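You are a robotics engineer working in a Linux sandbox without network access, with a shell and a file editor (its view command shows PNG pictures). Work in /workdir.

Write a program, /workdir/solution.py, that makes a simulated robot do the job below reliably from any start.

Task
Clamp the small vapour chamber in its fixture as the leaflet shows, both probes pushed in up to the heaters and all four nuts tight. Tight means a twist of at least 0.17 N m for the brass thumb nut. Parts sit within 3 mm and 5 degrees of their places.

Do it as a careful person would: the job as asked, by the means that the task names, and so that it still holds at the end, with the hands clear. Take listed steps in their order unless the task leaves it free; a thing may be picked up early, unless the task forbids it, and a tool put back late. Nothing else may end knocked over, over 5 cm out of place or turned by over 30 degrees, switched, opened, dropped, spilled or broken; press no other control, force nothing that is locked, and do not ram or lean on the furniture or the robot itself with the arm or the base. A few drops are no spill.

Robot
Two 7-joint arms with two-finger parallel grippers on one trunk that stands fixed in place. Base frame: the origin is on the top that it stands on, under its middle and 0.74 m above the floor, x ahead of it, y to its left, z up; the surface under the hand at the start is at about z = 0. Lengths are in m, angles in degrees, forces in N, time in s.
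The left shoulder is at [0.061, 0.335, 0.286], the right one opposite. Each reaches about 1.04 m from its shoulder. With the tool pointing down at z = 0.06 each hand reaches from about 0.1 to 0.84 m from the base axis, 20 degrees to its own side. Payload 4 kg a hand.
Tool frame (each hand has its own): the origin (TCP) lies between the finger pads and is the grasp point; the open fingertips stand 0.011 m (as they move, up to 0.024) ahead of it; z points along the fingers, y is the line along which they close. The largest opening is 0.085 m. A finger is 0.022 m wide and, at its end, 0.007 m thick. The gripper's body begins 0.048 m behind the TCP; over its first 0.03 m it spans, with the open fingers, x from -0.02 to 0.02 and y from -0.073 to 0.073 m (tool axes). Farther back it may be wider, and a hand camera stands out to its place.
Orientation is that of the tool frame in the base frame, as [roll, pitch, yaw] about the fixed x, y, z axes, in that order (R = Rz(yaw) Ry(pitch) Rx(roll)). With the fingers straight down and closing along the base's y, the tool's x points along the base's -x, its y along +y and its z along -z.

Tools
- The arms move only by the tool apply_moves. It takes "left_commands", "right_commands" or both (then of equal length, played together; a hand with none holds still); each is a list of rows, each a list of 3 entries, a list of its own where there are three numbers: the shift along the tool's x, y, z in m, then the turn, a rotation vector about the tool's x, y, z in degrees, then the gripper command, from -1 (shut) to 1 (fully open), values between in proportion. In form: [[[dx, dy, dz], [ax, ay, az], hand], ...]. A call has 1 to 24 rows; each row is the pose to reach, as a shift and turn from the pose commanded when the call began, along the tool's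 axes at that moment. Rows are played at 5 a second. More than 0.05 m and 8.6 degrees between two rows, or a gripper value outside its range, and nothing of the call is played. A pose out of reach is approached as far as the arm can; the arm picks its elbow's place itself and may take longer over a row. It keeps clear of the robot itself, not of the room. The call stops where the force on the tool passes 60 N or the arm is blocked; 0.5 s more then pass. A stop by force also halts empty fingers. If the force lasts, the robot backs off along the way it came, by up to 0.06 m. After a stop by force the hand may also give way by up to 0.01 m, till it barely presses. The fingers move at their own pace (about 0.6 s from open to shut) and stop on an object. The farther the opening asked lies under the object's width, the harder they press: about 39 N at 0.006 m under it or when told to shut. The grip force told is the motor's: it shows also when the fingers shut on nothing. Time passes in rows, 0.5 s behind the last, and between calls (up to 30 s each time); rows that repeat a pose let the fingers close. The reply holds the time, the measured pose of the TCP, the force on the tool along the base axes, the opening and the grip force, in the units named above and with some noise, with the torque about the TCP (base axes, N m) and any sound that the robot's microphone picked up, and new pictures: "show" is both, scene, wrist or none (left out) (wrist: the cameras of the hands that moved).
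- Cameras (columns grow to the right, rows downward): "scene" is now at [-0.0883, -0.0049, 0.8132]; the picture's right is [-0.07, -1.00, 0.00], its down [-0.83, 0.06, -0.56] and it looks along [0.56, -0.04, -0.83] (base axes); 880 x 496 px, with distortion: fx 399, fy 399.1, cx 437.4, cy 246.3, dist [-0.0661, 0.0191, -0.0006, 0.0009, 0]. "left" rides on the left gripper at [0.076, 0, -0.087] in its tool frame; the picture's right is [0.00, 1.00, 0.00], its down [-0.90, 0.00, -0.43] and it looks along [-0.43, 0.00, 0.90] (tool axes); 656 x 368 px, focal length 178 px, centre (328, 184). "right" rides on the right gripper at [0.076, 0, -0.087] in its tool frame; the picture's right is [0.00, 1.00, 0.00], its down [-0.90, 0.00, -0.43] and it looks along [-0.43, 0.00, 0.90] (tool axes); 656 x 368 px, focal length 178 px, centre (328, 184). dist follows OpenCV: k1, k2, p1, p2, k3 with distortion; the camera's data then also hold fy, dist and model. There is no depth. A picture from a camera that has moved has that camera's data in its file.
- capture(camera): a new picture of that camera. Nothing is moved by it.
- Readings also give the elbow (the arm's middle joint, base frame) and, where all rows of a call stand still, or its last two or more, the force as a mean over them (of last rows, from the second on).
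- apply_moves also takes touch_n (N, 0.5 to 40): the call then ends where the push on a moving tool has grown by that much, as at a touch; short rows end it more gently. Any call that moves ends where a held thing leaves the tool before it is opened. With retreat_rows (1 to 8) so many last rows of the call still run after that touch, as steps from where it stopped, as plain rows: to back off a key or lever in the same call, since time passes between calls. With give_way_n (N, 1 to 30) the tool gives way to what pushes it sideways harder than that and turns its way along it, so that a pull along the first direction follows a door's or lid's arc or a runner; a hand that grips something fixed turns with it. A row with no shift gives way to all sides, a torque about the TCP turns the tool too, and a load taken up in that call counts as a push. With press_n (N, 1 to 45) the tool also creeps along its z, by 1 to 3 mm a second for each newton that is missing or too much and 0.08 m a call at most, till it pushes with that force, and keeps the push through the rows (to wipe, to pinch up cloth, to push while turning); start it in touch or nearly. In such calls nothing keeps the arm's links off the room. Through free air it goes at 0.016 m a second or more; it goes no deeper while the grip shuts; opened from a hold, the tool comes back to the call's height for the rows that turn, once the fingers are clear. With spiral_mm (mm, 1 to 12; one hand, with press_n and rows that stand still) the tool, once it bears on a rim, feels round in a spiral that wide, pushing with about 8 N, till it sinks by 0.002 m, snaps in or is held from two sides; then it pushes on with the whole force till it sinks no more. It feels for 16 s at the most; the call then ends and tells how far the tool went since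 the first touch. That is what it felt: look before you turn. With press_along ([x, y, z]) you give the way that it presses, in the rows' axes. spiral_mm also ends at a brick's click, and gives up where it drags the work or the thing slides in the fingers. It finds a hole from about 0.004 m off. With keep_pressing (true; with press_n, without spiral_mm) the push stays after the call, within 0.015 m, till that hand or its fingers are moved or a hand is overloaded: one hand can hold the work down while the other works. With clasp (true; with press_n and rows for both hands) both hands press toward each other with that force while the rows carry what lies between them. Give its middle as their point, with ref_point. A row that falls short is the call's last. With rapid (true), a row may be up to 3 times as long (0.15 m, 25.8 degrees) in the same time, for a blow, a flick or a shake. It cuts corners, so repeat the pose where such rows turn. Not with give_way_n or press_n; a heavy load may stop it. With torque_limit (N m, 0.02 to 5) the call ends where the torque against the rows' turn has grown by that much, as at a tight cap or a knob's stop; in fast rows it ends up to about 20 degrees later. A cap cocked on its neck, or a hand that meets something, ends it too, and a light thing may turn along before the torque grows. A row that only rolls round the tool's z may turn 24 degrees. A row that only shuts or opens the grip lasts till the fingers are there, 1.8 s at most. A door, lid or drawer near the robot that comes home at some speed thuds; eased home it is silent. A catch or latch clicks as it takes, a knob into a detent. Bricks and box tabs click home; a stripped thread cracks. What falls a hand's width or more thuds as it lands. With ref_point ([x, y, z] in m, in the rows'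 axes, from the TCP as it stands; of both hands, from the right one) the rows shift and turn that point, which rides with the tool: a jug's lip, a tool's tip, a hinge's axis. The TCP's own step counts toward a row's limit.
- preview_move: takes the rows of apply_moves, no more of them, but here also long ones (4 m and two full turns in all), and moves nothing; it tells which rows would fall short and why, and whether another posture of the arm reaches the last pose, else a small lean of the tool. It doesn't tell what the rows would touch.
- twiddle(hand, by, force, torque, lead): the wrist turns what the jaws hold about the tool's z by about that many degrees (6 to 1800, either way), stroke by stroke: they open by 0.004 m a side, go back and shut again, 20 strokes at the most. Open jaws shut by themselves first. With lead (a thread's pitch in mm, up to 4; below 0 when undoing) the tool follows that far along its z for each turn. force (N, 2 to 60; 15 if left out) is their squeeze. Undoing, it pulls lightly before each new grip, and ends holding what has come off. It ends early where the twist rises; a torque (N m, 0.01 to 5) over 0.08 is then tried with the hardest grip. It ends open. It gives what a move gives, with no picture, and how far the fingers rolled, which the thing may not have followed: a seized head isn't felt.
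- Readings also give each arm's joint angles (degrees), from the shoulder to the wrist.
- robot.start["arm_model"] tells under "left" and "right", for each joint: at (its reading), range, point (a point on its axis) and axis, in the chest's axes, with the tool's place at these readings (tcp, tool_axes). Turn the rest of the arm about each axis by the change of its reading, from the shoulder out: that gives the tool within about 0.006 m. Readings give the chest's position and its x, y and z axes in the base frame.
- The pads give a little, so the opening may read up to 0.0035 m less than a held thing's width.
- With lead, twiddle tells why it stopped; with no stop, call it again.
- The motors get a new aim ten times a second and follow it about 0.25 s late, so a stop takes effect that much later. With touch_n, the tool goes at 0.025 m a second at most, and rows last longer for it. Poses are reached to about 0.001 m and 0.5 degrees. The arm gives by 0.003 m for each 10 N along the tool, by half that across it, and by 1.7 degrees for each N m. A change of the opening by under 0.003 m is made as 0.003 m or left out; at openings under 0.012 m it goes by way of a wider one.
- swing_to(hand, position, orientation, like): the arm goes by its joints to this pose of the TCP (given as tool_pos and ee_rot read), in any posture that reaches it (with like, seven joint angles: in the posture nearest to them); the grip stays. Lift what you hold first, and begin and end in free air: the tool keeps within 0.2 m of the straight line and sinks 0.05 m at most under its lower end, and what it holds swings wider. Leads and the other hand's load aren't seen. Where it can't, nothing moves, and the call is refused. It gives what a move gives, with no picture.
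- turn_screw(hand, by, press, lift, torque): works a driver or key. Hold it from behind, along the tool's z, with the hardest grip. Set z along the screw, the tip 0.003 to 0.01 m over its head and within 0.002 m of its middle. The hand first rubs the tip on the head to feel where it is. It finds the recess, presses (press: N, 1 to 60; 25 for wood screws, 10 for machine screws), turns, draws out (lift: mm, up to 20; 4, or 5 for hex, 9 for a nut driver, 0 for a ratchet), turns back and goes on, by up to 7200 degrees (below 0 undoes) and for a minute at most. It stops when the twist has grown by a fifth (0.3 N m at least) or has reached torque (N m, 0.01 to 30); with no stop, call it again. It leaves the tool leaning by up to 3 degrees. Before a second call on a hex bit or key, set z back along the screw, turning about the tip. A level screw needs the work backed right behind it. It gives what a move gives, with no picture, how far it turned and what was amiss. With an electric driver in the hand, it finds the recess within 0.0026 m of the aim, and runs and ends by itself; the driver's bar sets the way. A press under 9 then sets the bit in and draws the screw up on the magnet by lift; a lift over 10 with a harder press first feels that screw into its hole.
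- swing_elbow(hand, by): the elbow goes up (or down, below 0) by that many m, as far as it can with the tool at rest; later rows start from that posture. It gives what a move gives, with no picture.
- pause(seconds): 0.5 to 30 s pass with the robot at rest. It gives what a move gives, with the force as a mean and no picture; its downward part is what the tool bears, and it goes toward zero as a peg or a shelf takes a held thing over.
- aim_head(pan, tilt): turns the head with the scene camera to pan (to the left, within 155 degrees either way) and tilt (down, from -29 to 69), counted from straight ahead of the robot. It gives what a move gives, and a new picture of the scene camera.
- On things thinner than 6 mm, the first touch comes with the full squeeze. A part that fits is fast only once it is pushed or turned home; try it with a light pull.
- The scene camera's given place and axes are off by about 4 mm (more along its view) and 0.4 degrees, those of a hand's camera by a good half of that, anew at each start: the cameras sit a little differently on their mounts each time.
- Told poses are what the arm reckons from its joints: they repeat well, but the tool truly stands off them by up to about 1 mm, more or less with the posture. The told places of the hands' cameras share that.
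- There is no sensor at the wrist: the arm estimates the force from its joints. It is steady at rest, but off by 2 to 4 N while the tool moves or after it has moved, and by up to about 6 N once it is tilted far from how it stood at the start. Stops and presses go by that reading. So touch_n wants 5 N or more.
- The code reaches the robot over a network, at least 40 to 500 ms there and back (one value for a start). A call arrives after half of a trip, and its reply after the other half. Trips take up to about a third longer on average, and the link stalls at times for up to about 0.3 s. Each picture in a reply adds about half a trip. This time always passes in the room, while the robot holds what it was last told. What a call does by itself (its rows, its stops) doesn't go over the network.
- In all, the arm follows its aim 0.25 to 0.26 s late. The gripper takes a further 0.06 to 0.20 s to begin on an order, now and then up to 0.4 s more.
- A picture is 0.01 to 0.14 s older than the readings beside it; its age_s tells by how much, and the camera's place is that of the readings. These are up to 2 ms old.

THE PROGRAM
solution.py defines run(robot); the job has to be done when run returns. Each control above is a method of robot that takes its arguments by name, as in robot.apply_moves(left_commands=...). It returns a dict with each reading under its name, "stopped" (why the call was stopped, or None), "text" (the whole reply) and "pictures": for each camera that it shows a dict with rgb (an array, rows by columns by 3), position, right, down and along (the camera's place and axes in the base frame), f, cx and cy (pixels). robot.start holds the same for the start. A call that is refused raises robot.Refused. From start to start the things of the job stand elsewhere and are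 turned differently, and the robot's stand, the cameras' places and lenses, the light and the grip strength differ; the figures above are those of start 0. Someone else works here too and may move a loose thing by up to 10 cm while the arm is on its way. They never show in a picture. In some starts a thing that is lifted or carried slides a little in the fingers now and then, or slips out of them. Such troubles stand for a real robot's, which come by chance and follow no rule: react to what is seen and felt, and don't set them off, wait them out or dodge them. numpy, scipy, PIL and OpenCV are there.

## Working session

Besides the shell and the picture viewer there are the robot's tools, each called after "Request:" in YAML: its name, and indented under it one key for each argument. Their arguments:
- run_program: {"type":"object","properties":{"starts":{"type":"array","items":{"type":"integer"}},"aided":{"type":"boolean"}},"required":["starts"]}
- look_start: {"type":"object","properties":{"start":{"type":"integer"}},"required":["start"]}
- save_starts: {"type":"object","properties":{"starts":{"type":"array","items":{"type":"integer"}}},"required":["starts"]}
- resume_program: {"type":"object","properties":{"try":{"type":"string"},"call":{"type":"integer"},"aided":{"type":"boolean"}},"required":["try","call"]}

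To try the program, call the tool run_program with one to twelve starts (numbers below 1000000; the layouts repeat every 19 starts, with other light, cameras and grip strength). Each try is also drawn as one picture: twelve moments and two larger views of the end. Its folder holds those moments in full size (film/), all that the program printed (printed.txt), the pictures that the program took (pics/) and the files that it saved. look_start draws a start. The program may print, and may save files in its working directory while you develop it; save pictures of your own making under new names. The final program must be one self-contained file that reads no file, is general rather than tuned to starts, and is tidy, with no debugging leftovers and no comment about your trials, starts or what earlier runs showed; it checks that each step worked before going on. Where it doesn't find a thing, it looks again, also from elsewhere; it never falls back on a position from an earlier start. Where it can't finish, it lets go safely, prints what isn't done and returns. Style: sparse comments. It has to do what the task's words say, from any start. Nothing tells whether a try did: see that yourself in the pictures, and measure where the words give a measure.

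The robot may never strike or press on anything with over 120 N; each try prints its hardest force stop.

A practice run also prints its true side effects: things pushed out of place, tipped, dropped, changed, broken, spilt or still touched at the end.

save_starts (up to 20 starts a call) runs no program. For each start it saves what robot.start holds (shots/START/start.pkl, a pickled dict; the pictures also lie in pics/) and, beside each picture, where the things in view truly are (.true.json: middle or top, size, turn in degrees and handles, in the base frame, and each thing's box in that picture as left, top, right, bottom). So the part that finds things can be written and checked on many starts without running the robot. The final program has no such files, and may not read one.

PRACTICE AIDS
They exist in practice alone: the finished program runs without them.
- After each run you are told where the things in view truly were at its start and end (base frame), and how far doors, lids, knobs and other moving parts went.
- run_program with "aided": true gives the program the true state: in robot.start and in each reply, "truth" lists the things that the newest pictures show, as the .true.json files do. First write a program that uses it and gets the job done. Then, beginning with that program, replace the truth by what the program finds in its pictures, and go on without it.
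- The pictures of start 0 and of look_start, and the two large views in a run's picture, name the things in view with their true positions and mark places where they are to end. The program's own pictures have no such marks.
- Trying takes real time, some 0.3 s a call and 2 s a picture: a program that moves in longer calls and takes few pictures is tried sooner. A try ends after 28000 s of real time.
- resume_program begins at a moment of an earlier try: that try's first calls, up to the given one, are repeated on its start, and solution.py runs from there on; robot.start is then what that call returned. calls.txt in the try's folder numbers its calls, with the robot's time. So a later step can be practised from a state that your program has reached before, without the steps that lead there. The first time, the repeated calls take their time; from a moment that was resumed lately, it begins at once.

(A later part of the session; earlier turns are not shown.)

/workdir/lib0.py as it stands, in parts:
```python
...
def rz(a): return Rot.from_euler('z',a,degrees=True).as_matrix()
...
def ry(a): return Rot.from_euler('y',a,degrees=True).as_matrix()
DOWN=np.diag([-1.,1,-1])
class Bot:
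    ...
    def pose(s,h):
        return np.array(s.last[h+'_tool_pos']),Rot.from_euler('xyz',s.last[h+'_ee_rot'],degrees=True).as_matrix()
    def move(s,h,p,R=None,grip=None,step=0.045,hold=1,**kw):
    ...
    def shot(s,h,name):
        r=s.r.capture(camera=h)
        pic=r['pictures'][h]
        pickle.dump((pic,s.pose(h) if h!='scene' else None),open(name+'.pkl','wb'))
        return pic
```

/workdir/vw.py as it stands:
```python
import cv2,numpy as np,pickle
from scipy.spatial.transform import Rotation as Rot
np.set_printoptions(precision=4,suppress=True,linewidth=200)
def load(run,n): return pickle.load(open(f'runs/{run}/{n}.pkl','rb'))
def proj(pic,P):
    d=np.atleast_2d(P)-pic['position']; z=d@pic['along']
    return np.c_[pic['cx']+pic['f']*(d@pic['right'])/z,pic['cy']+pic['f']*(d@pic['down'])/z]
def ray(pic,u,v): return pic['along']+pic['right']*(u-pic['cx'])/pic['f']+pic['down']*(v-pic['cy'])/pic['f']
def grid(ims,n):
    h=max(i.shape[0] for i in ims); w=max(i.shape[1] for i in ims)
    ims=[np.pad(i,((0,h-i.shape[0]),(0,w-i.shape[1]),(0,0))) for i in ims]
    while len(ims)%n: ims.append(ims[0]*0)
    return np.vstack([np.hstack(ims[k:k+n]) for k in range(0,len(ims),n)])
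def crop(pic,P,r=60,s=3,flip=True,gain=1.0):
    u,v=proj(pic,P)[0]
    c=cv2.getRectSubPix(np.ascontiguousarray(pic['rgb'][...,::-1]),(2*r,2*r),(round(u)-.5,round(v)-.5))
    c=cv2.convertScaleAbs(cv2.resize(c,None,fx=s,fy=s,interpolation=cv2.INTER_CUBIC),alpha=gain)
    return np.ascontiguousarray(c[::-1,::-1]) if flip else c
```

View /workdir/tmp/a.png

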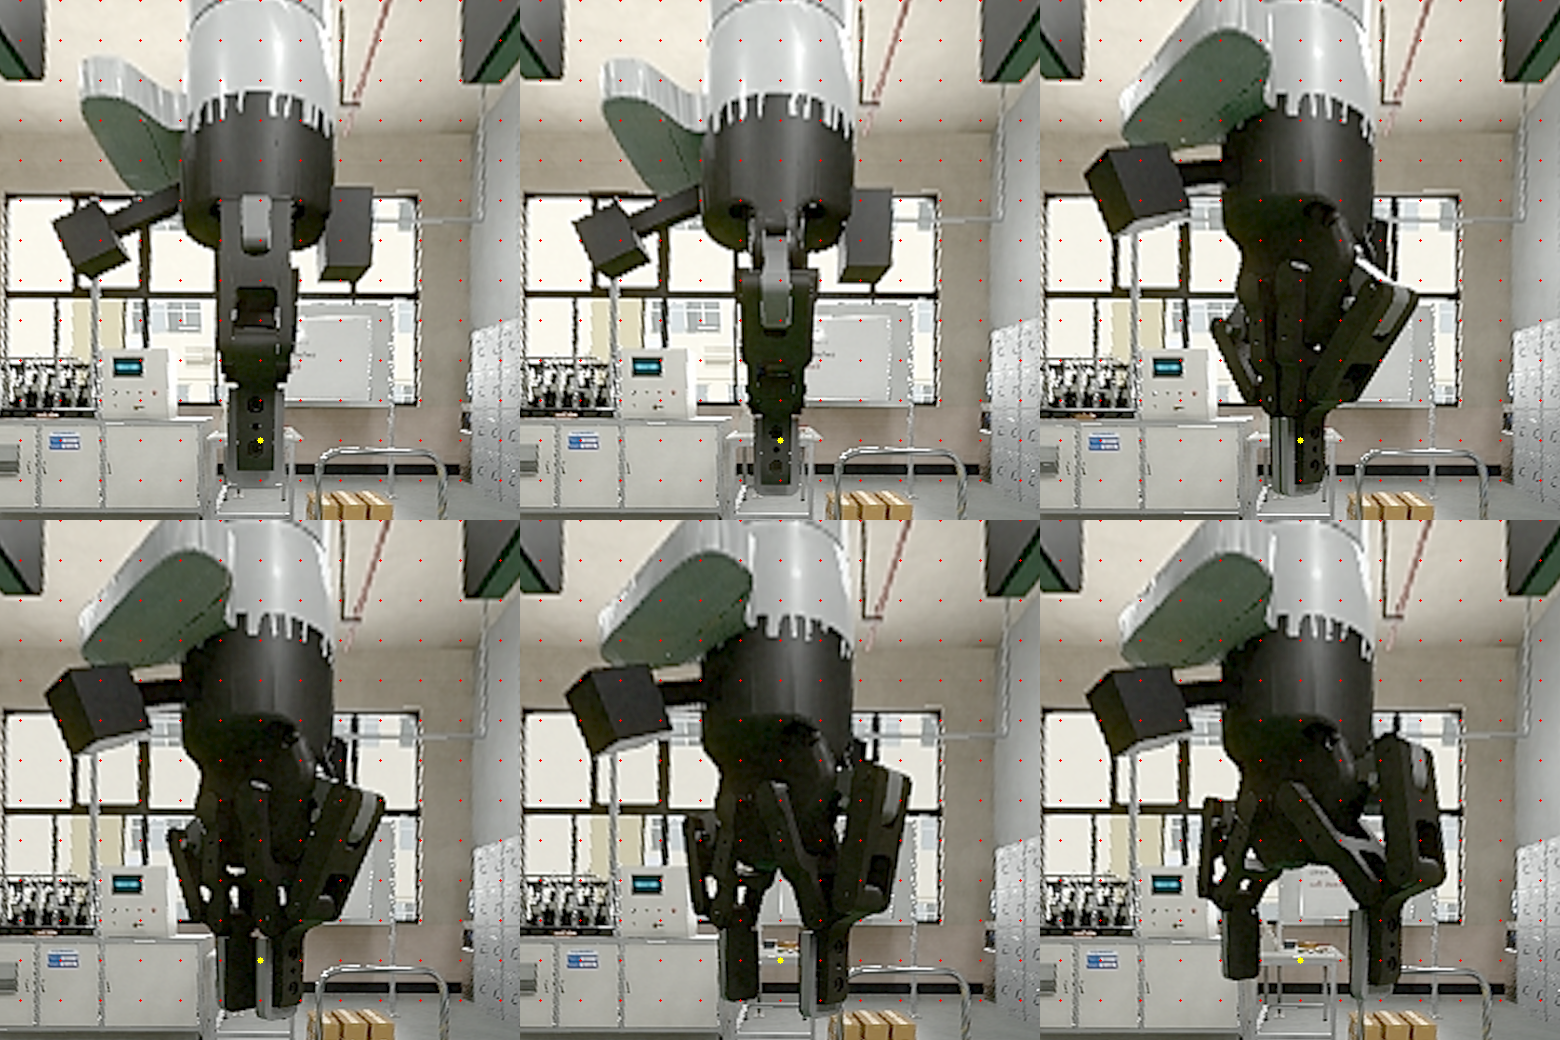

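View /workdir/tmp/b.png

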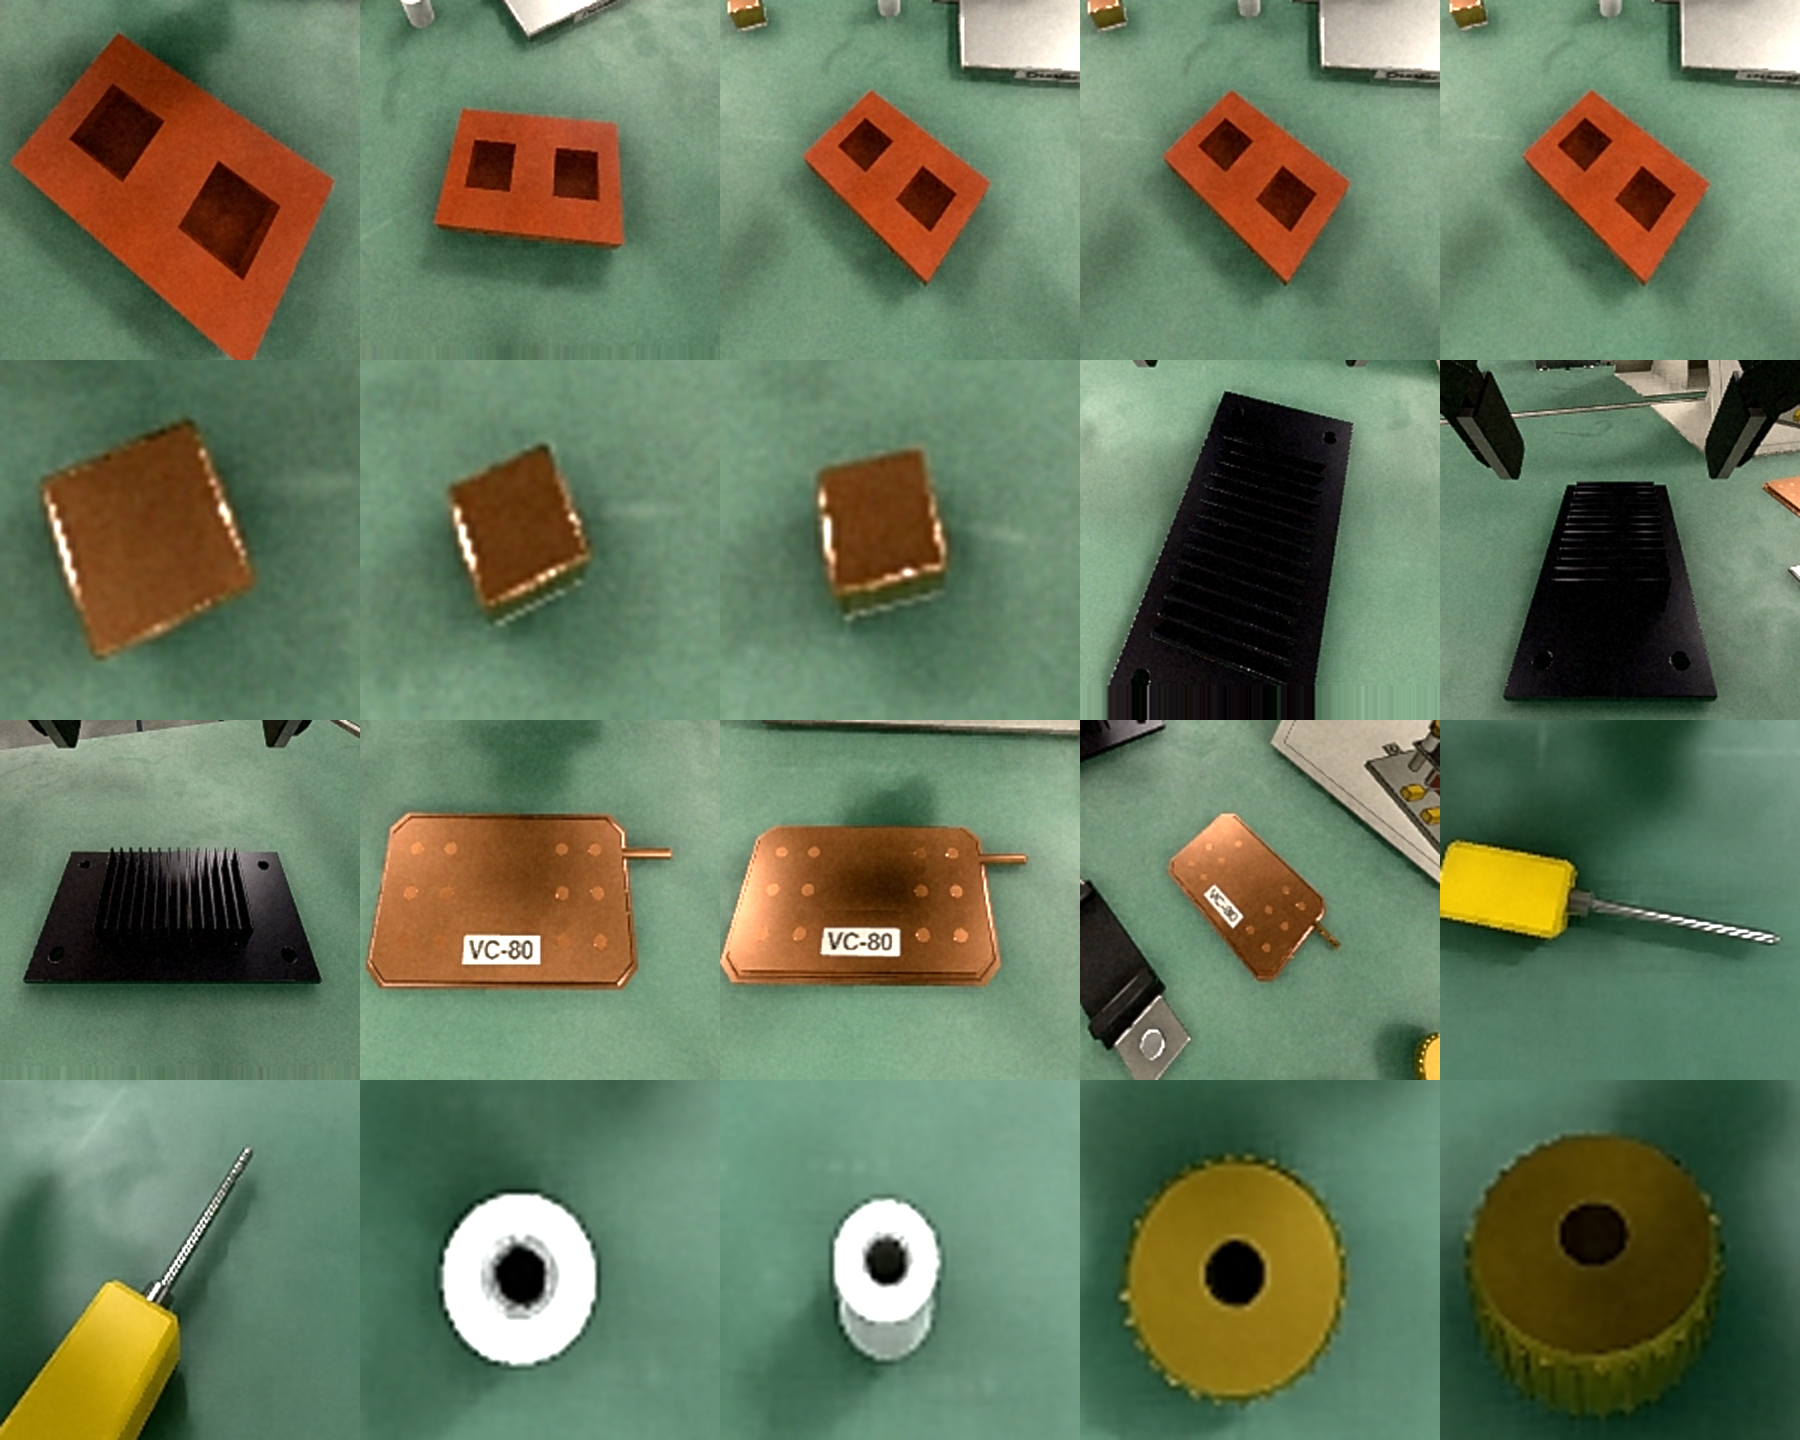

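```bash
cd /workdir; python3 -c "
from vw import *
for run,ns in [('003_start6','cradle0 cradle1 cradle2 cradle3 heater0 heater1 heater2 sink0 sink1 sink2 chamber0 chamber2 probe0 probe1 nut0 nut1 g0'.split()),('002_start6',[f'fix{k}' for k in range(11,18)])]:
  for n in ns:
    pic,(p,R)=load(run,n)
    print(n,p,Rot.from_matrix(R).as_euler('xyz',degrees=True).round(1),R.T@(pic['position']-p),R.T@pic['along'],R.T@pic['right'],pic['age_s'])
"; cat runs/003_start6/calls.txt | sed -n 20,45p
```

```text
cradle0 [0.2778 0.1363 0.043 ] [180.   -0.2 179.7] [ 0.0758 -0.0005 -0.0861] [-0.4298  0.0008  0.9029] [ 0.0003  1.     -0.0007] 0.102
cradle1 [0.2488 0.1106 0.1394] [-179.1   17.1  150.2] [ 0.0757 -0.0002 -0.086 ] [-0.4287  0.0002  0.9035] [-0.0004  0.9999 -0.0004] 0.107
cradle2 [0.2392 0.1345 0.1401] [-180.    18.  -175.4] [ 0.0759 -0.0005 -0.0861] [-0.4297  0.0002  0.903 ] [ 0.0003  1.     -0.0001] 0.1
cradle3 [0.2392 0.1345 0.1401] [-180.    18.  -175.4] [ 0.0759 -0.0005 -0.0861] [-0.4297  0.0002  0.903 ] [ 0.0002  1.     -0.0001] 0.1
heater0 [0.3488 0.4012 0.0488] [180.   0. 180.] [ 0.0756 -0.0002 -0.0861] [-0.4291  0.0009  0.9032] [ 0.0003  1.     -0.0008] 0.082
heater1 [0.3348 0.4009 0.1394] [179.7  16.8 179.7] [ 0.0756 -0.0003 -0.086 ] [-0.4289 -0.      0.9034] [-0.0001  1.     -0.0001] 0.092
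heater2 [0.3303 0.4103 0.14  ] [ 179.4   18.2 -170.1] [ 0.0759 -0.0003 -0.086 ] [-0.4287  0.001   0.9035] [ 0.0007  1.     -0.0007] 0.09
sink0 [0.5051 0.3617 0.0634] [ 179.7   -0.1 -179.9] [ 0.0757 -0.0002 -0.0861] [-0.4287  0.      0.9035] [-0.      1.     -0.0001] 0.078
sink1 [0.424  0.3616 0.0728] [-179.9   24.9  164. ] [ 0.0759 -0.0005 -0.086 ] [-0.4289  0.0007  0.9033] [-0.0001  1.0001 -0.0008] 0.099
sink2 [0.4341 0.3865 0.1184] [-179.9   24.7 -106.1] [ 0.0766 -0.     -0.0862] [-0.4307  0.0002  0.9025] [-0.0004  1.     -0.0004] 0.077
chamber0 [0.5277 0.1739 0.0381] [-179.6    0.1  179.9] [ 0.0759 -0.0004 -0.086 ] [-0.4297  0.0014  0.903 ] [ 0.0007  1.     -0.0012] 0.109
chamber2 [0.4823 0.204  0.1388] [ 179.9   15.  -136.1] [ 0.0761 -0.0003 -0.0861] [-0.4305  0.0015  0.9026] [ 0.0001  1.     -0.0017] 0.088
probe0 [ 0.3932 -0.1594  0.0437] [ 179.8    0.2 -179.9] [ 0.076   0.0003 -0.0865] [-0.4285  0.0017  0.9035] [ 0.0003  1.     -0.0018] 0.082
probe1 [ 0.3352 -0.2111  0.0529] [-179.7   25.1  110.2] [ 0.0761 -0.0006 -0.0868] [-0.4294 -0.      0.9031] [0.0017 1.     0.0008] 0.079
nut0 [ 0.4366 -0.367   0.0428] [-179.4   -0.1 -180. ] [ 0.0764  0.0005 -0.0865] [-0.4287  0.0011  0.9035] [ 0.0004  0.9999 -0.0011] 0.087
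nut1 [ 0.4175 -0.3652  0.0533] [ 179.8   25.1 -179.9] [ 0.0764  0.0005 -0.087 ] [-0.4284  0.0006  0.9035] [-0.0009  1.     -0.0011] 0.085
g0 [0.3598 0.0071 0.3457] [ 158.6   89.7 -111.2] [ 0.0759  0.0007 -0.0866] [-0.4298 -0.0005  0.9029] [-0.002   1.     -0.0002] 0.087
fix11 [ 0.3992 -0.0005  0.1488] [-179.9   -0.3 -179.9] [ 0.0762  0.0006 -0.0864] [-0.43    0.0011  0.9029] [ 0.0005  1.     -0.0011] 0.102
fix12 [ 0.4005 -0.0002  0.1002] [180.   -0.1 179.6] [ 0.0763  0.0003 -0.0865] [-0.429   0.0017  0.9034] [ 0.0008  1.     -0.0015] 0.094
fix13 [ 0.3598 -0.0001  0.1003] [-180.     0.1 -179.9] [ 0.0765  0.0003 -0.0867] [-0.4285  0.0017  0.9035] [ 0.0007  1.     -0.0016] 0.076
fix14 [ 0.3603 -0.      0.1195] [-179.9    0.2  -90.2] [ 0.0752  0.0003 -0.0866] [-0.4306  0.0013  0.9026] [ 0.0005  1.     -0.0011] 0.091
fix15 [ 0.3596 -0.0004  0.1196] [179.9   0.1  90.1] [ 0.0761 -0.0007 -0.0863] [-0.4295 -0.0012  0.9031] [0.0013 1.     0.0019] 0.082
fix16 [0.4007 0.0008 0.1204] [-179.9   25.  -179.7] [ 0.0765  0.0004 -0.0866] [-0.4289 -0.0005  0.9033] [-0.0007  1.      0.0002] 0.098
fix17 [ 0.3291 -0.0001  0.0902] [-179.7   44.9  179.8] [ 0.0767  0.0005 -0.0868] [-0.429   0.0006  0.9033] [-0.0002  1.     -0.0008] 0.083
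20 30.2 s apply_moves
21 30.2 s capture
22 31.4 s apply_moves
23 34.3 s apply_moves
24 35.0 s apply_moves
25 35.1 s capture
26 35.9 s apply_moves
27 37.4 s apply_moves
28 38.2 s apply_moves
29 38.2 s capture
30 39.0 s apply_moves
31 39.7 s apply_moves
32 40.5 s apply_moves
33 40.5 s capture
34 41.3 s apply_moves
35 42.1 s apply_moves
36 42.8 s apply_moves
37 42.9 s capture
38 43.6 s apply_moves
39 45.4 s apply_moves
40 46.7 s apply_moves
41 48.2 s apply_moves
42 48.3 s capture
43 49.5 s apply_moves
44 51.6 s apply_moves
45 52.8 s apply_moves
```

```bash
cd /workdir; cat > tmp/fx.py <<'E'
import sys; sys.path.insert(0,'/workdir')
from vw import *
from scipy.optimize import least_squares
from scipy.ndimage import map_coordinates
D=[load('002_start6',f'fix{k}') for k in range(11,18)]
pic=D[0][0]
for u,v in [(226,326),(404,326),(386,190),(247,190)]:
    r=ray(pic,655-u,367-v); print(pic['position']+r*(0.012-pic['position'][2])/r[2])
def cam(k,x,mode):
    pic,(p,R)=D[k]
    if mode=='A':
        M=np.c_[pic['right'],pic['down'],pic['along']]; c=pic['position']
    else:
        a=np.radians(25.45); M=R@np.array([[0,1,0],[-np.cos(a),0,-np.sin(a)],[-np.sin(a),0,np.cos(a)]]).T; c=p+R@[0.0757,0,-0.0863]
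    c=c+M@x[:3]*1e-3; M=M@Rot.from_rotvec(np.radians(x[3:6])).as_matrix()
    return dict(position=c,right=M[:,0],down=M[:,1],along=M[:,2],f=pic['f'],cx=pic['cx']-.5,cy=pic['cy']-.5)
def model(x):
    cx,cy,a,L,W,H=x[6:12]
    t=np.linspace(-.46,.46,40); P=[];T=[]
    for s in -1,1:
        P+=[np.c_[np.full(40,s*W/2),t*L,np.full(40,H)],np.c_[t*W,np.full(40,s*L/2),np.full(40,H)]]
        T+=[np.tile([0,1,0],(40,1)),np.tile([1,0,0],(40,1))]
    R=Rot.from_euler('z',a,degrees=True).as_matrix()
    return (np.vstack(P)@R.T+[cx,cy,0])*1e-3,np.vstack(T)@R.T
for mode in 'AB':
  x=np.array([0,0,0,0,0,0,352,5,0,160,130,12.])
  for it,w in enumerate([10,6,4,2,1.5,1.5]):
    obs=[]
    for k in range(7):
        P,T=model(x); c=cam(k,x,mode); uv=proj(c,P); t=proj(c,P+T*1e-3)-uv; t/=np.linalg.norm(t,axis=1)[:,None]; n=np.c_[-t[:,1],t[:,0]]
        s=np.arange(-w-1,w+1.01,.25); Q=uv[:,None]+n[:,None]*s[None,:,None]
        im=cv2.GaussianBlur(D[k][0]['rgb'].astype(np.float32),(0,0),.7)
        pr=np.stack([map_coordinates(im[...,j],[Q[...,1],Q[...,0]],order=3) for j in range(3)],-1)
        g=np.linalg.norm(pr[:,4:]-pr[:,:-4],axis=2); s=s[2:-2]
        i=g[:,1:-1].argmax(1)+1; r=np.arange(len(i)); a,b,cc=g[r,i-1],g[r,i],g[r,i+1]
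        ok=(b>20)&(b>=a)&(b>=cc)&(uv[:,0]>5)&(uv[:,0]<650)&(uv[:,1]>5)&(uv[:,1]<362)
        o=s[i]+.25*.5*(a-cc)/(a-2*b+cc-1e-9)
        obs.append((ok,uv+n*o[:,None],n))
    def res(x):
        P,T=model(x)
        return np.concatenate([((proj(cam(k,x,mode),P)-q)*n).sum(1)[ok] for k,(ok,q,n) in enumerate(obs)]+[x[:3]/20,x[3:6]/2])
    x=least_squares(res,x,loss='cauchy',f_scale=.3 if it>2 else 1).x
  r=res(x); print(mode,x.round(2),np.median(abs(r)))
  np.save(f'tmp/x{mode}.npy',x)
  ims=[]
  for k in range(7):
    P,T=model(x); im=cv2.resize(D[k][0]['rgb'][...,::-1],None,fx=2,fy=2,interpolation=cv2.INTER_CUBIC)
    ok,q,n=obs[k]; e=((proj(cam(k,x,mode),P)-q)*n).sum(1)
    print(k,[round(float(np.median(e[40*j:40*j+40][ok[40*j:40*j+40]])),2) if ok[40*j:40*j+40].sum()>5 else None for j in range(4)])
# side rectified views
x=np.load('tmp/xA.npy'); R=Rot.from_euler('z',x[8],degrees=True).as_matrix()
ims=[]
for k in (6,2,3,4):
    c=cam(k,x,'A'); im=cv2.resize(D[k][0]['rgb'][...,::-1],None,fx=3,fy=3,interpolation=cv2.INTER_CUBIC)
    u,v=(proj(c,[x[6]*1e-3+.02,x[7]*1e-3,.04])[0]*3).astype(int); u0=max(u-440,0); v0=max(v-330,0)
    im=im[v0:v0+660,u0:u0+880].copy(); print(k,u0,v0)
    ims.append(im)
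cv2.imwrite('tmp/a.png',grid(ims,2))
E
python3 tmp/fx.py
```

```text
[0.2688 0.1018 0.012 ]
[ 0.2692 -0.0779  0.012 ]
[ 0.4182 -0.0805  0.012 ]
[0.4177 0.1094 0.012 ]
A [ -0.44   0.36   3.67   0.12  -0.25  -0.14 345.76   2.21   0.17 161.31 149.21  10.76] 0.18360857832160238
0 [-0.07, 0.2, 0.18, -0.21]
1 [0.36, -0.05, -0.3, None]
2 [-0.21, 0.09, -0.09, None]
3 [-0.12, -0.08, 0.03, None]
4 [-0.07, -0.13, 0.23, None]
5 [None, -0.06, -0.39, None]
6 [0.0, 0.01, 0.29, None]
B [ -1.86  -0.13   3.21  -0.19   0.06  -0.15 346.66   2.27   0.21 162.09 148.24  12.4 ] 0.178912177020155
0 [0.04, -0.0, 0.16, None]
1 [0.1, 0.0, -0.27, None]
2 [-0.31, 0.14, -0.2, None]
3 [-0.12, -0.04, 0.1, None]
4 [-0.1, -0.05, 0.27, None]
5 [None, 0.05, -0.28, None]
6 [0.03, -0.05, 0.45, None]
6 553 210
2 551 257
3 528 214
4 567 205
```

View /workdir/tmp/a.png

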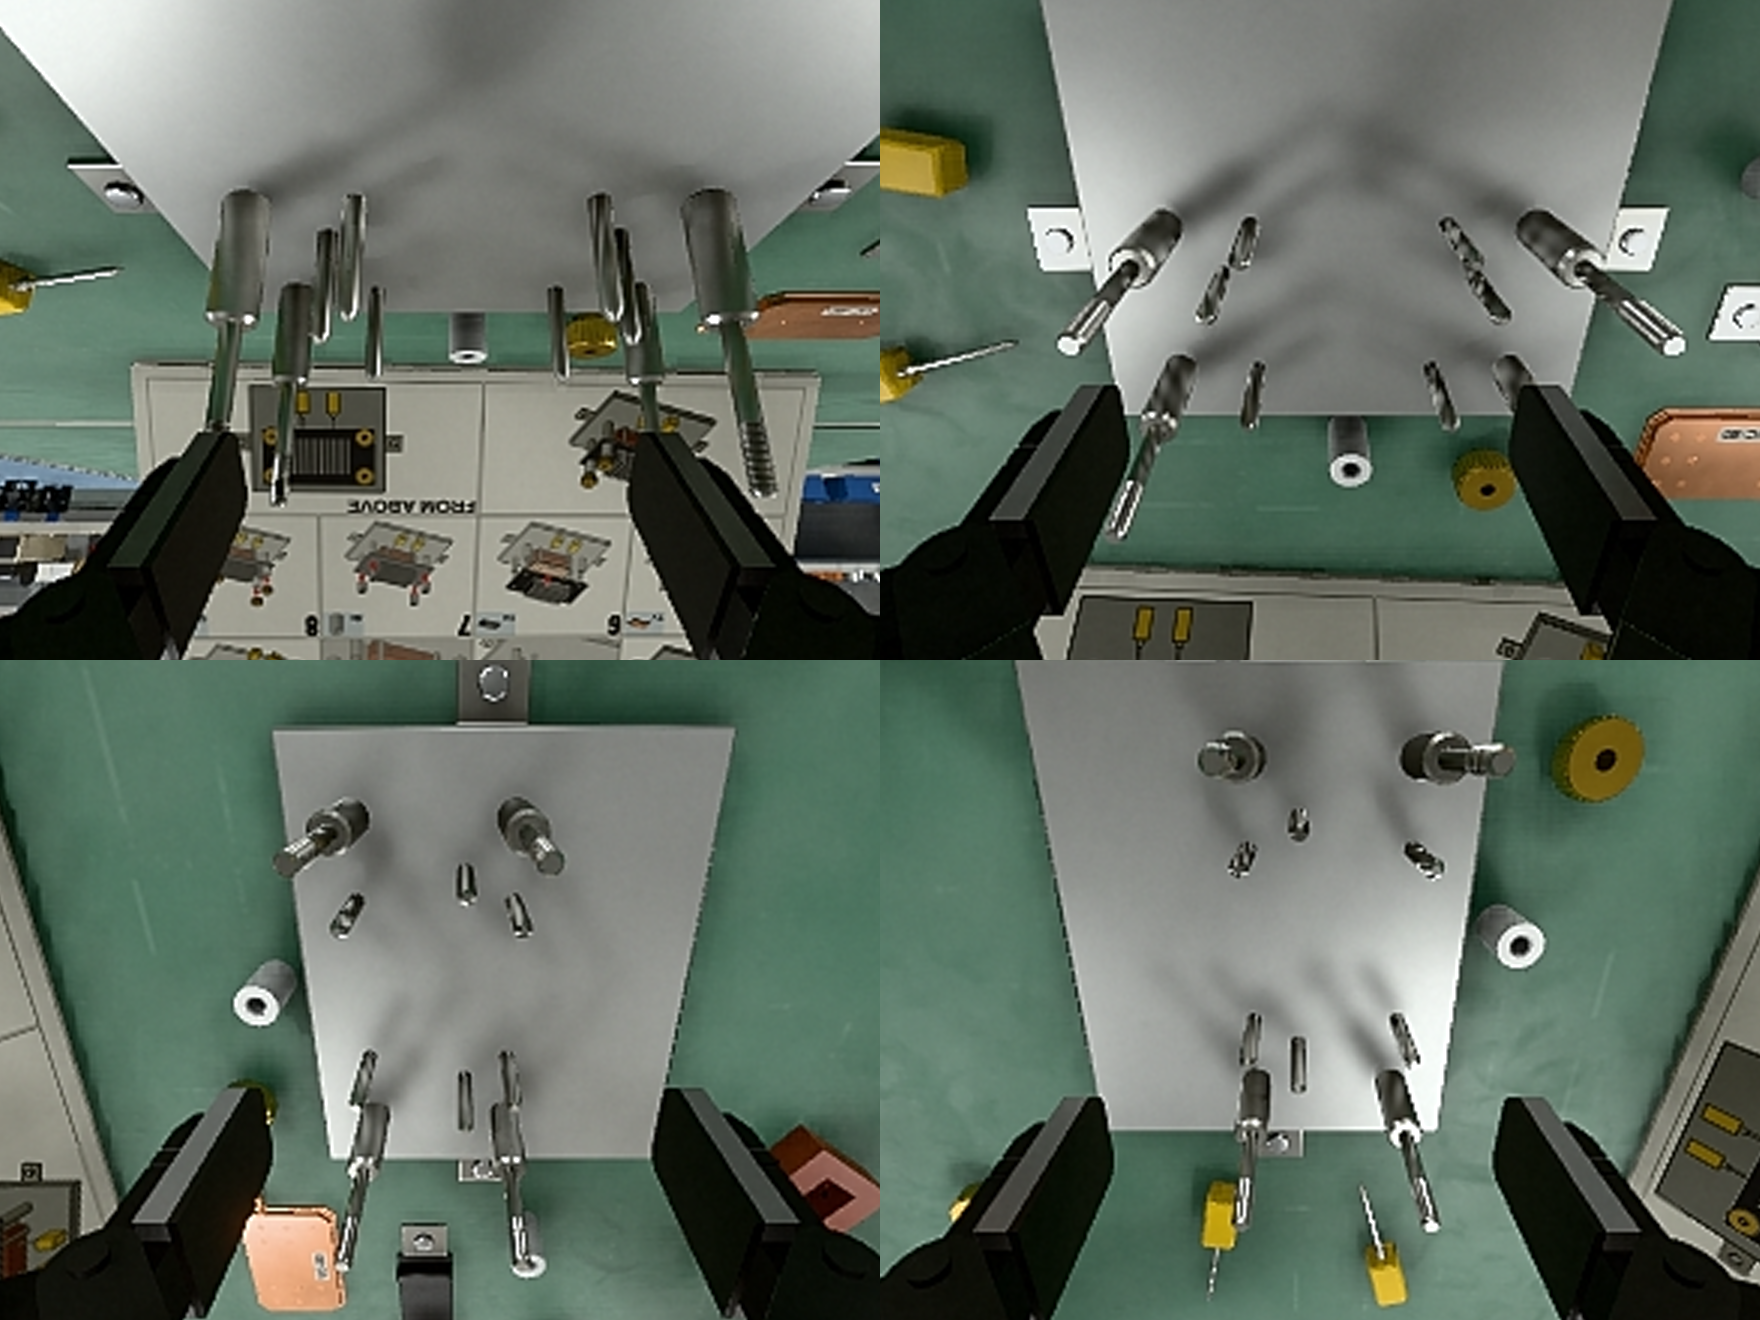

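```bash
cd /workdir; sed -i 's/352,5,0,160,130,12\./345,11.5,0,180,150,12./' tmp/fx.py; cat >> tmp/fx.py <<'E'
off={6:(553,210,0,0),2:(551,257,880,0),3:(528,214,0,660),4:(567,205,880,660)}
def tri(name,obs,x,mode):
    A=np.zeros((3,3));b=np.zeros(3);L=[]
    for k,u,v in obs:
        o=off[k]; c=cam(k,x,mode); r=ray(c,(u-o[2]+o[0]-1)/3,(v-o[3]+o[1]-1)/3); r/=np.linalg.norm(r); Pm=np.eye(3)-np.outer(r,r); A+=Pm;b+=Pm@c['position'];L.append((Pm,c['position']))
    X=np.linalg.solve(A,b); R=Rot.from_euler('z',x[8],degrees=True).as_matrix()
    print(name,(R.T@(X*1e3-[x[6],x[7],0])).round(1),[round(1e3*np.linalg.norm(Pm@(X-p)),1) for Pm,p in L])
for mode in 'AB':
  x=np.load(f'tmp/x{mode}.npy')
  for n,o in [('studFR',[(2,1068,346),(3,551,861),(4,1242,1221)]),('studFL',[(2,1673,346),(3,521,1264),(4,1212,760),(6,763,492)]),('studBR',[(2,1117,533),(3,289,861),(4,1431,1225),(6,279,501)]),('studBL',[(3,344,1268),(4,1501,760)]),
   ('pinFR',[(3,522,929),(4,1247,1062),(6,350,316)]),('pinR',[(3,466,898),(4,1299,1089),(6,322,341)]),('pinBR',[(3,341,929),(4,1412,1063),(6,374,377)]),('pinFL',[(3,513,1105),(4,1240,868),(6,611,316)]),('pinL',[(3,465,1127),(4,1298,831),(6,633,341)]),('pinBL',[(3,359,1103),(4,1432,870),(6,562,377)]),
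   ('shFR',[(3,530,830),(4,1251,1130),(6,233,318)]),('shFL',[(3,511,1160),(4,1243,757),(6,727,316)])]: tri(n,o,x,mode)
E
python3 tmp/fx.py
```

```text
[0.2688 0.1018 0.012 ]
[ 0.2692 -0.0779  0.012 ]
[ 0.4182 -0.0805  0.012 ]
[0.4177 0.1094 0.012 ]
A [ -0.6   -1.24   6.35  -0.02  -0.2   -0.09 345.79  11.3    0.06 178.16 148.06   9.21] 0.17612723185646456
0 [-0.07, 0.19, 0.02, 0.05]
1 [0.34, 0.05, -0.24, -0.24]
2 [-0.17, 0.12, 0.09, -0.05]
3 [-0.13, -0.59, 0.04, 0.09]
4 [-0.12, -0.06, 0.16, 0.0]
5 [None, 0.02, -1.15, -0.06]
6 [0.28, -0.08, -0.32, -0.07]
B [ -1.24   0.62   2.62  -0.05  -0.08  -0.08 346.62  10.52   0.1  178.66 148.55  12.64] 0.19293132107089456
0 [0.11, -0.0, 0.18, -0.07]
1 [0.09, 0.0, -0.37, -0.16]
2 [-1.04, 0.06, -0.3, -0.23]
3 [-0.04, 0.01, 0.16, 0.33]
4 [-0.13, -0.16, 0.09, 0.06]
5 [None, 0.17, -0.19, 0.17]
6 [0.06, -0.05, 0.46, -0.46]
6 584 214
2 581 262
3 528 242
4 568 182
studFR [ -4.4 -62.2  85.7] [np.float64(0.5), np.float64(0.8), np.float64(0.7)]
studFL [-4.7 61.6 86. ] [np.float64(0.6), np.float64(0.3), np.float64(0.2), np.float64(0.5)]
studBR [ 51.1 -61.7  85.4] [np.float64(0.6), np.float64(1.0), np.float64(1.0), np.float64(0.6)]
studBL [50.3 61.5 87.8] [np.float64(0.4), np.float64(0.4)]
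pinFR [ -5.  -32.7  43.8] [np.float64(0.7), np.float64(0.1), np.float64(0.7)]
pinR [ 12.4 -42.9  44.5] [np.float64(0.5), np.float64(0.4), np.float64(0.5)]
pinBR [ 50.9 -32.8  43.7] [np.float64(0.8), np.float64(0.4), np.float64(0.6)]
pinFL [-4.8 32.5 44. ] [np.float64(0.3), np.float64(0.3), np.float64(0.1)]
pinL [12.  43.  44.2] [np.float64(0.5), np.float64(0.1), np.float64(0.6)]
pinBL [50.5 32.3 43.7] [np.float64(0.4), np.float64(0.3), np.float64(0.3)]
shFR [ -5.1 -61.7  44.3] [np.float64(1.1), np.float64(0.5), np.float64(0.7)]
shFL [-4.1 61.  42.8] [np.float64(2.0), np.float64(1.6), np.float64(0.9)]
studFR [ -4.6 -61.9  90. ] [np.float64(0.6), np.float64(0.6), np.float64(0.7)]
studFL [-4.7 62.1 89.5] [np.float64(0.7), np.float64(0.3), np.float64(0.5), np.float64(0.7)]
studBR [ 50.9 -62.   89.3] [np.float64(0.8), np.float64(0.7), np.float64(1.0), np.float64(0.6)]
studBL [50.2 61.8 91.6] [np.float64(0.4), np.float64(0.4)]
pinFR [ -5.3 -32.8  46.8] [np.float64(0.1), np.float64(0.3), np.float64(0.3)]
pinR [ 12.2 -43.1  47.5] [np.float64(0.4), np.float64(0.6), np.float64(0.4)]
pinBR [ 50.8 -33.   46.9] [np.float64(0.4), np.float64(0.6), np.float64(0.3)]
pinFL [-5.1 33.  46.9] [np.float64(0.5), np.float64(0.5), np.float64(0.4)]
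pinL [11.9 43.6 47.1] [np.float64(0.2), np.float64(0.6), np.float64(0.7)]
pinBL [50.5 32.7 46.8] [np.float64(0.2), np.float64(0.7), np.float64(0.5)]
shFR [ -5.5 -62.1  47.2] [np.float64(0.5), np.float64(0.5), np.float64(0.1)]
shFL [-4.4 61.8 45.6] [np.float64(1.7), np.float64(1.6), np.float64(0.8)]
```

```bash
cd /workdir; cat >> vw.py <<'E'
def rect(pic,c,yaw,z,rx,ry,res=0.0002,gamma=1.,step=0.01):
    X,Y=np.meshgrid(np.arange(-rx,rx,res),np.arange(ry,-ry,-res))
    a=np.radians(yaw); P=np.c_[c[0]+np.cos(a)*X.ravel()-np.sin(a)*Y.ravel(),c[1]+np.sin(a)*X.ravel()+np.cos(a)*Y.ravel(),np.full(X.size,z)]
    uv=proj(pic,P).astype(np.float32)-.5
    im=cv2.remap(np.ascontiguousarray(pic['rgb'][...,::-1]),uv[:,0].reshape(X.shape),uv[:,1].reshape(X.shape),cv2.INTER_CUBIC)
    im=(255*(im/255.)**gamma).astype(np.uint8)
    for x in np.arange(-0.2,0.2,step):
        for y in np.arange(-0.2,0.2,step): cv2.circle(im,(round((x+rx)/res),round((ry-y)/res)),2 if abs(x)+abs(y)<1e-6 else 1,(255,255,0),-1)
    return im
E
python3 -c "
from vw import *
L=lambda n:load('003_start6',n)[0]
ims=[rect(L('cradle0'),[0.202,0.136],-125,0.018,.055,.04),rect(L('chamber0'),[0.451,0.174],-90,0.003,.055,.04),rect(L('probe0'),[0.317,-0.159],80,0.008,.055,.04),
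rect(L('sink0'),[0.428,0.361],-16,0.032,.0825,.06,.0003,.45),rect(L('sink2'),[0.428,0.361],-16,0.006,.0825,.06,.0003,.45),rect(L('sink2'),[0.428,0.361],-16,0.032,.0825,.06,.0003,.45)]
cv2.imwrite('tmp/a.png',grid(ims,3))
"
```

```text
(no output)
```

View /workdir/tmp/a.png

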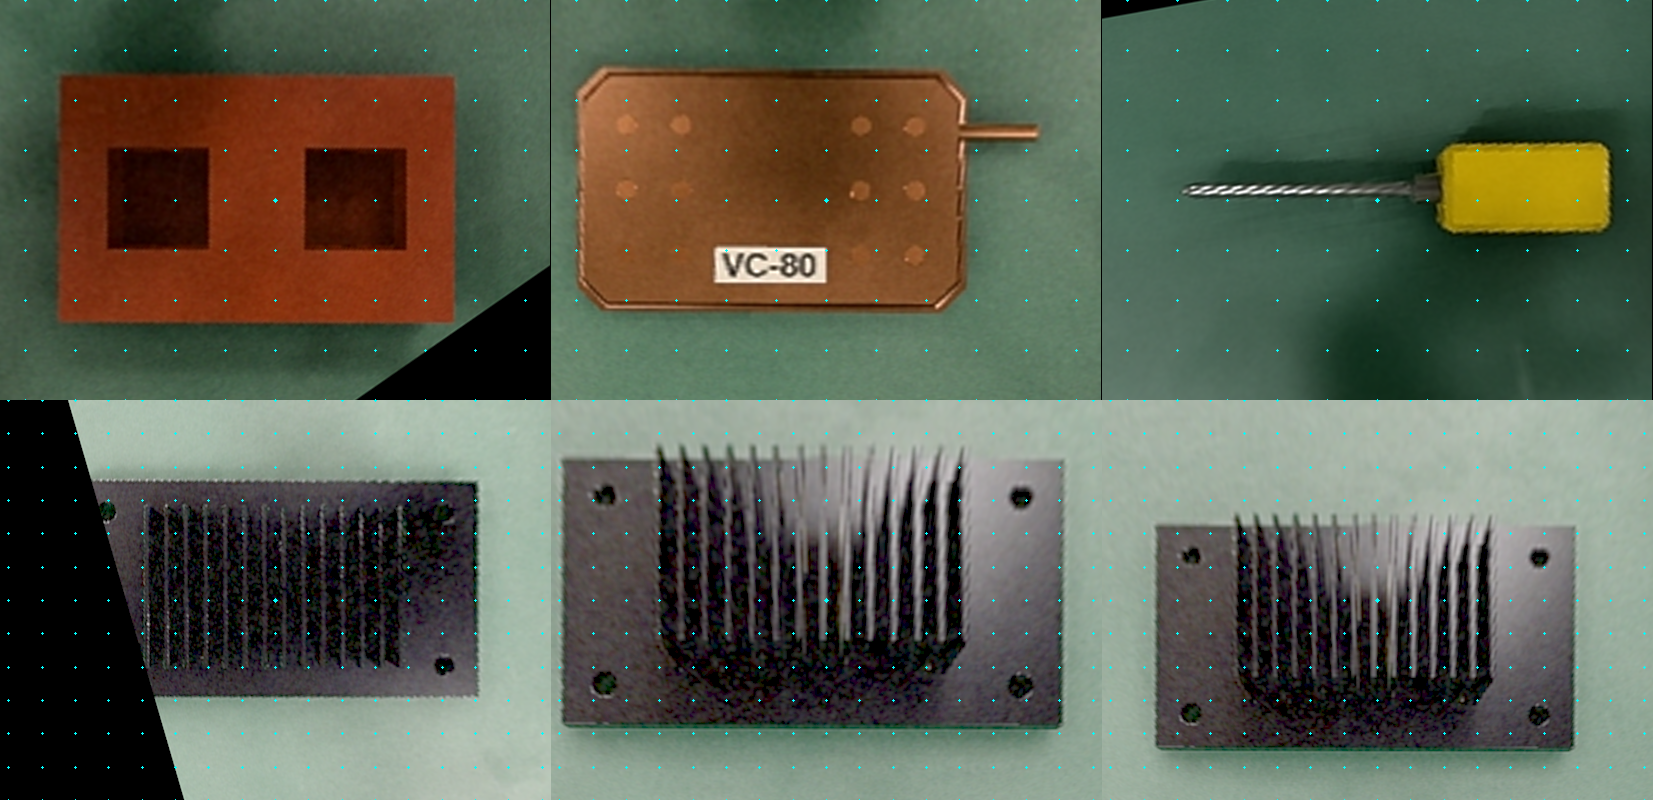

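```bash
cd /workdir
cat > ex3.py <<'E'
SH={'left':np.array([0.061,0.335,0.286]),'right':np.array([0.061,-0.335,0.286])}
def goto(b,h,p,yaw,pitch=0,hold=2):
    p0,R0=b.pose(h); p=np.array(p,float)
    y0=np.degrees(np.arctan2(-R0[0,1],R0[1,1])); t0=np.degrees(np.arctan2(-(rz(-y0)@R0)[0,2]*-1,-(rz(-y0)@R0)[2,2]))
    az=lambda q:np.degrees(np.arctan2(q[1]-SH[h][1],q[0]-SH[h][0]))
    j7=b.last[h+'_joint angles'][6]; rel0=180-j7 if h=='left' else 180+j7
    rel1=rel0+(yaw-y0)-(az(p)-az(p0)); y1=yaw+(rel1%360-rel1)
    n=int(max(1,np.ceil(np.linalg.norm(p-p0)/.045),np.ceil(np.hypot(y1-y0,pitch-t0)/8)))
    P=[(p0+(p-p0)*i/n,rz(y0+(y1-y0)*i/n)@ry(-(t0+(pitch-t0)*i/n))@DOWN) for i in list(range(1,n+1))+[n]*hold]
    for k in range(0,len(P),20):
        p0,R0=b.pose(h)
        rows=[[list(map(float,R0.T@(q-p0))),list(map(float,np.degrees(Rot.from_matrix(R0.T@R).as_rotvec()))),b.grip[h]] for q,R in P[k:k+20]]
        b.last=b.r.apply_moves(**{h+'_commands':rows})
        if b.last['stopped']: print('STOP',b.last['stopped'])
    q,R=b.pose(h); print(h,yaw,pitch,((q-p)*1e3).round(1),np.degrees(Rot.from_matrix(R@P[-1][1].T).as_rotvec()).round(2),b.last[h+'_joint angles'],b.last[h+'_force'])
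def run(robot):
    b=Bot(robot); cam=np.array([0.076,0,-0.087])
    r=robot.preview_move(right_commands=[[[0,0,.1],[0,0,0],1],[[-.5,0,.2],[0,0,0],1],[[0,0,.1],[0,0,90],1]]); print({k:v for k,v in r.items() if k!='text'}); print(r['text'][:900])
    r=robot.preview_move(right_commands=[[[0,0,.1],[0,0,0],1],[[0,0,.1],[0,0,-90],1]]); print(r['stopped'],r['text'][:300])
    C=np.array([0.345,0.011,0])
    for h,park in (('right',[0.36,-0.4,0.25]),('left',[0.36,0.4,0.25])):
        k=0
        for yaw,pitch,back,z in [(0,0,0.02,.21),(0,0,0.02,.30),(0,0,0.1,.21),(0,25,0.12,.20),(90,0,0.02,.21),(90,0,0.09,.21),(90,0,.02,.30),(180,0,0.02,.21),(180,0,.08,.21),(-90,0,0.02,.21),(-90,0,.09,.21),(-90,20,.1,.21)]:
            R=rz(yaw)@ry(-pitch)@DOWN; pc=C+rz(yaw)@[-back,0,z]
            goto(b,h,pc-R@cam,yaw,pitch); b.shot(h,f'{h}{k}'); k+=1
        goto(b,h,[park[0],park[1]*.4,.25],-90)
        goto(b,h,park,-90)
    h='right'
    goto(b,h,[0.3,-0.22,0.1],-90)
    for i in range(3): goto(b,h,[0.3,-0.22,0.1],-90,hold=1)
    for d in (.0005,.001,.0015,.001,.0005,0): goto(b,h,[0.3+d,-0.22,0.1],-90,hold=1)
    for z in (.08,.06,.05): goto(b,h,[0.3,-0.22,z],-90,hold=1)
    for g in (1,0.3,-.5):
        b.move(h,[0.3,-0.22,0.035],grip=g,hold=4)
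        r=b.move(h,[0.3,-0.22,0.0],step=.003,touch_n=6); print(g,r[h+'_gripper_width'],r[h+'_tool_pos'],r[h+'_force'])
        r=robot.pause(seconds=.5); b.last=r; print(r[h+'_tool_pos'],r[h+'_force'])
    b.move(h,[0.3,-0.22,0.1])
E
cat lib0.py ex3.py > solution.py
```

```text
(no output)
```

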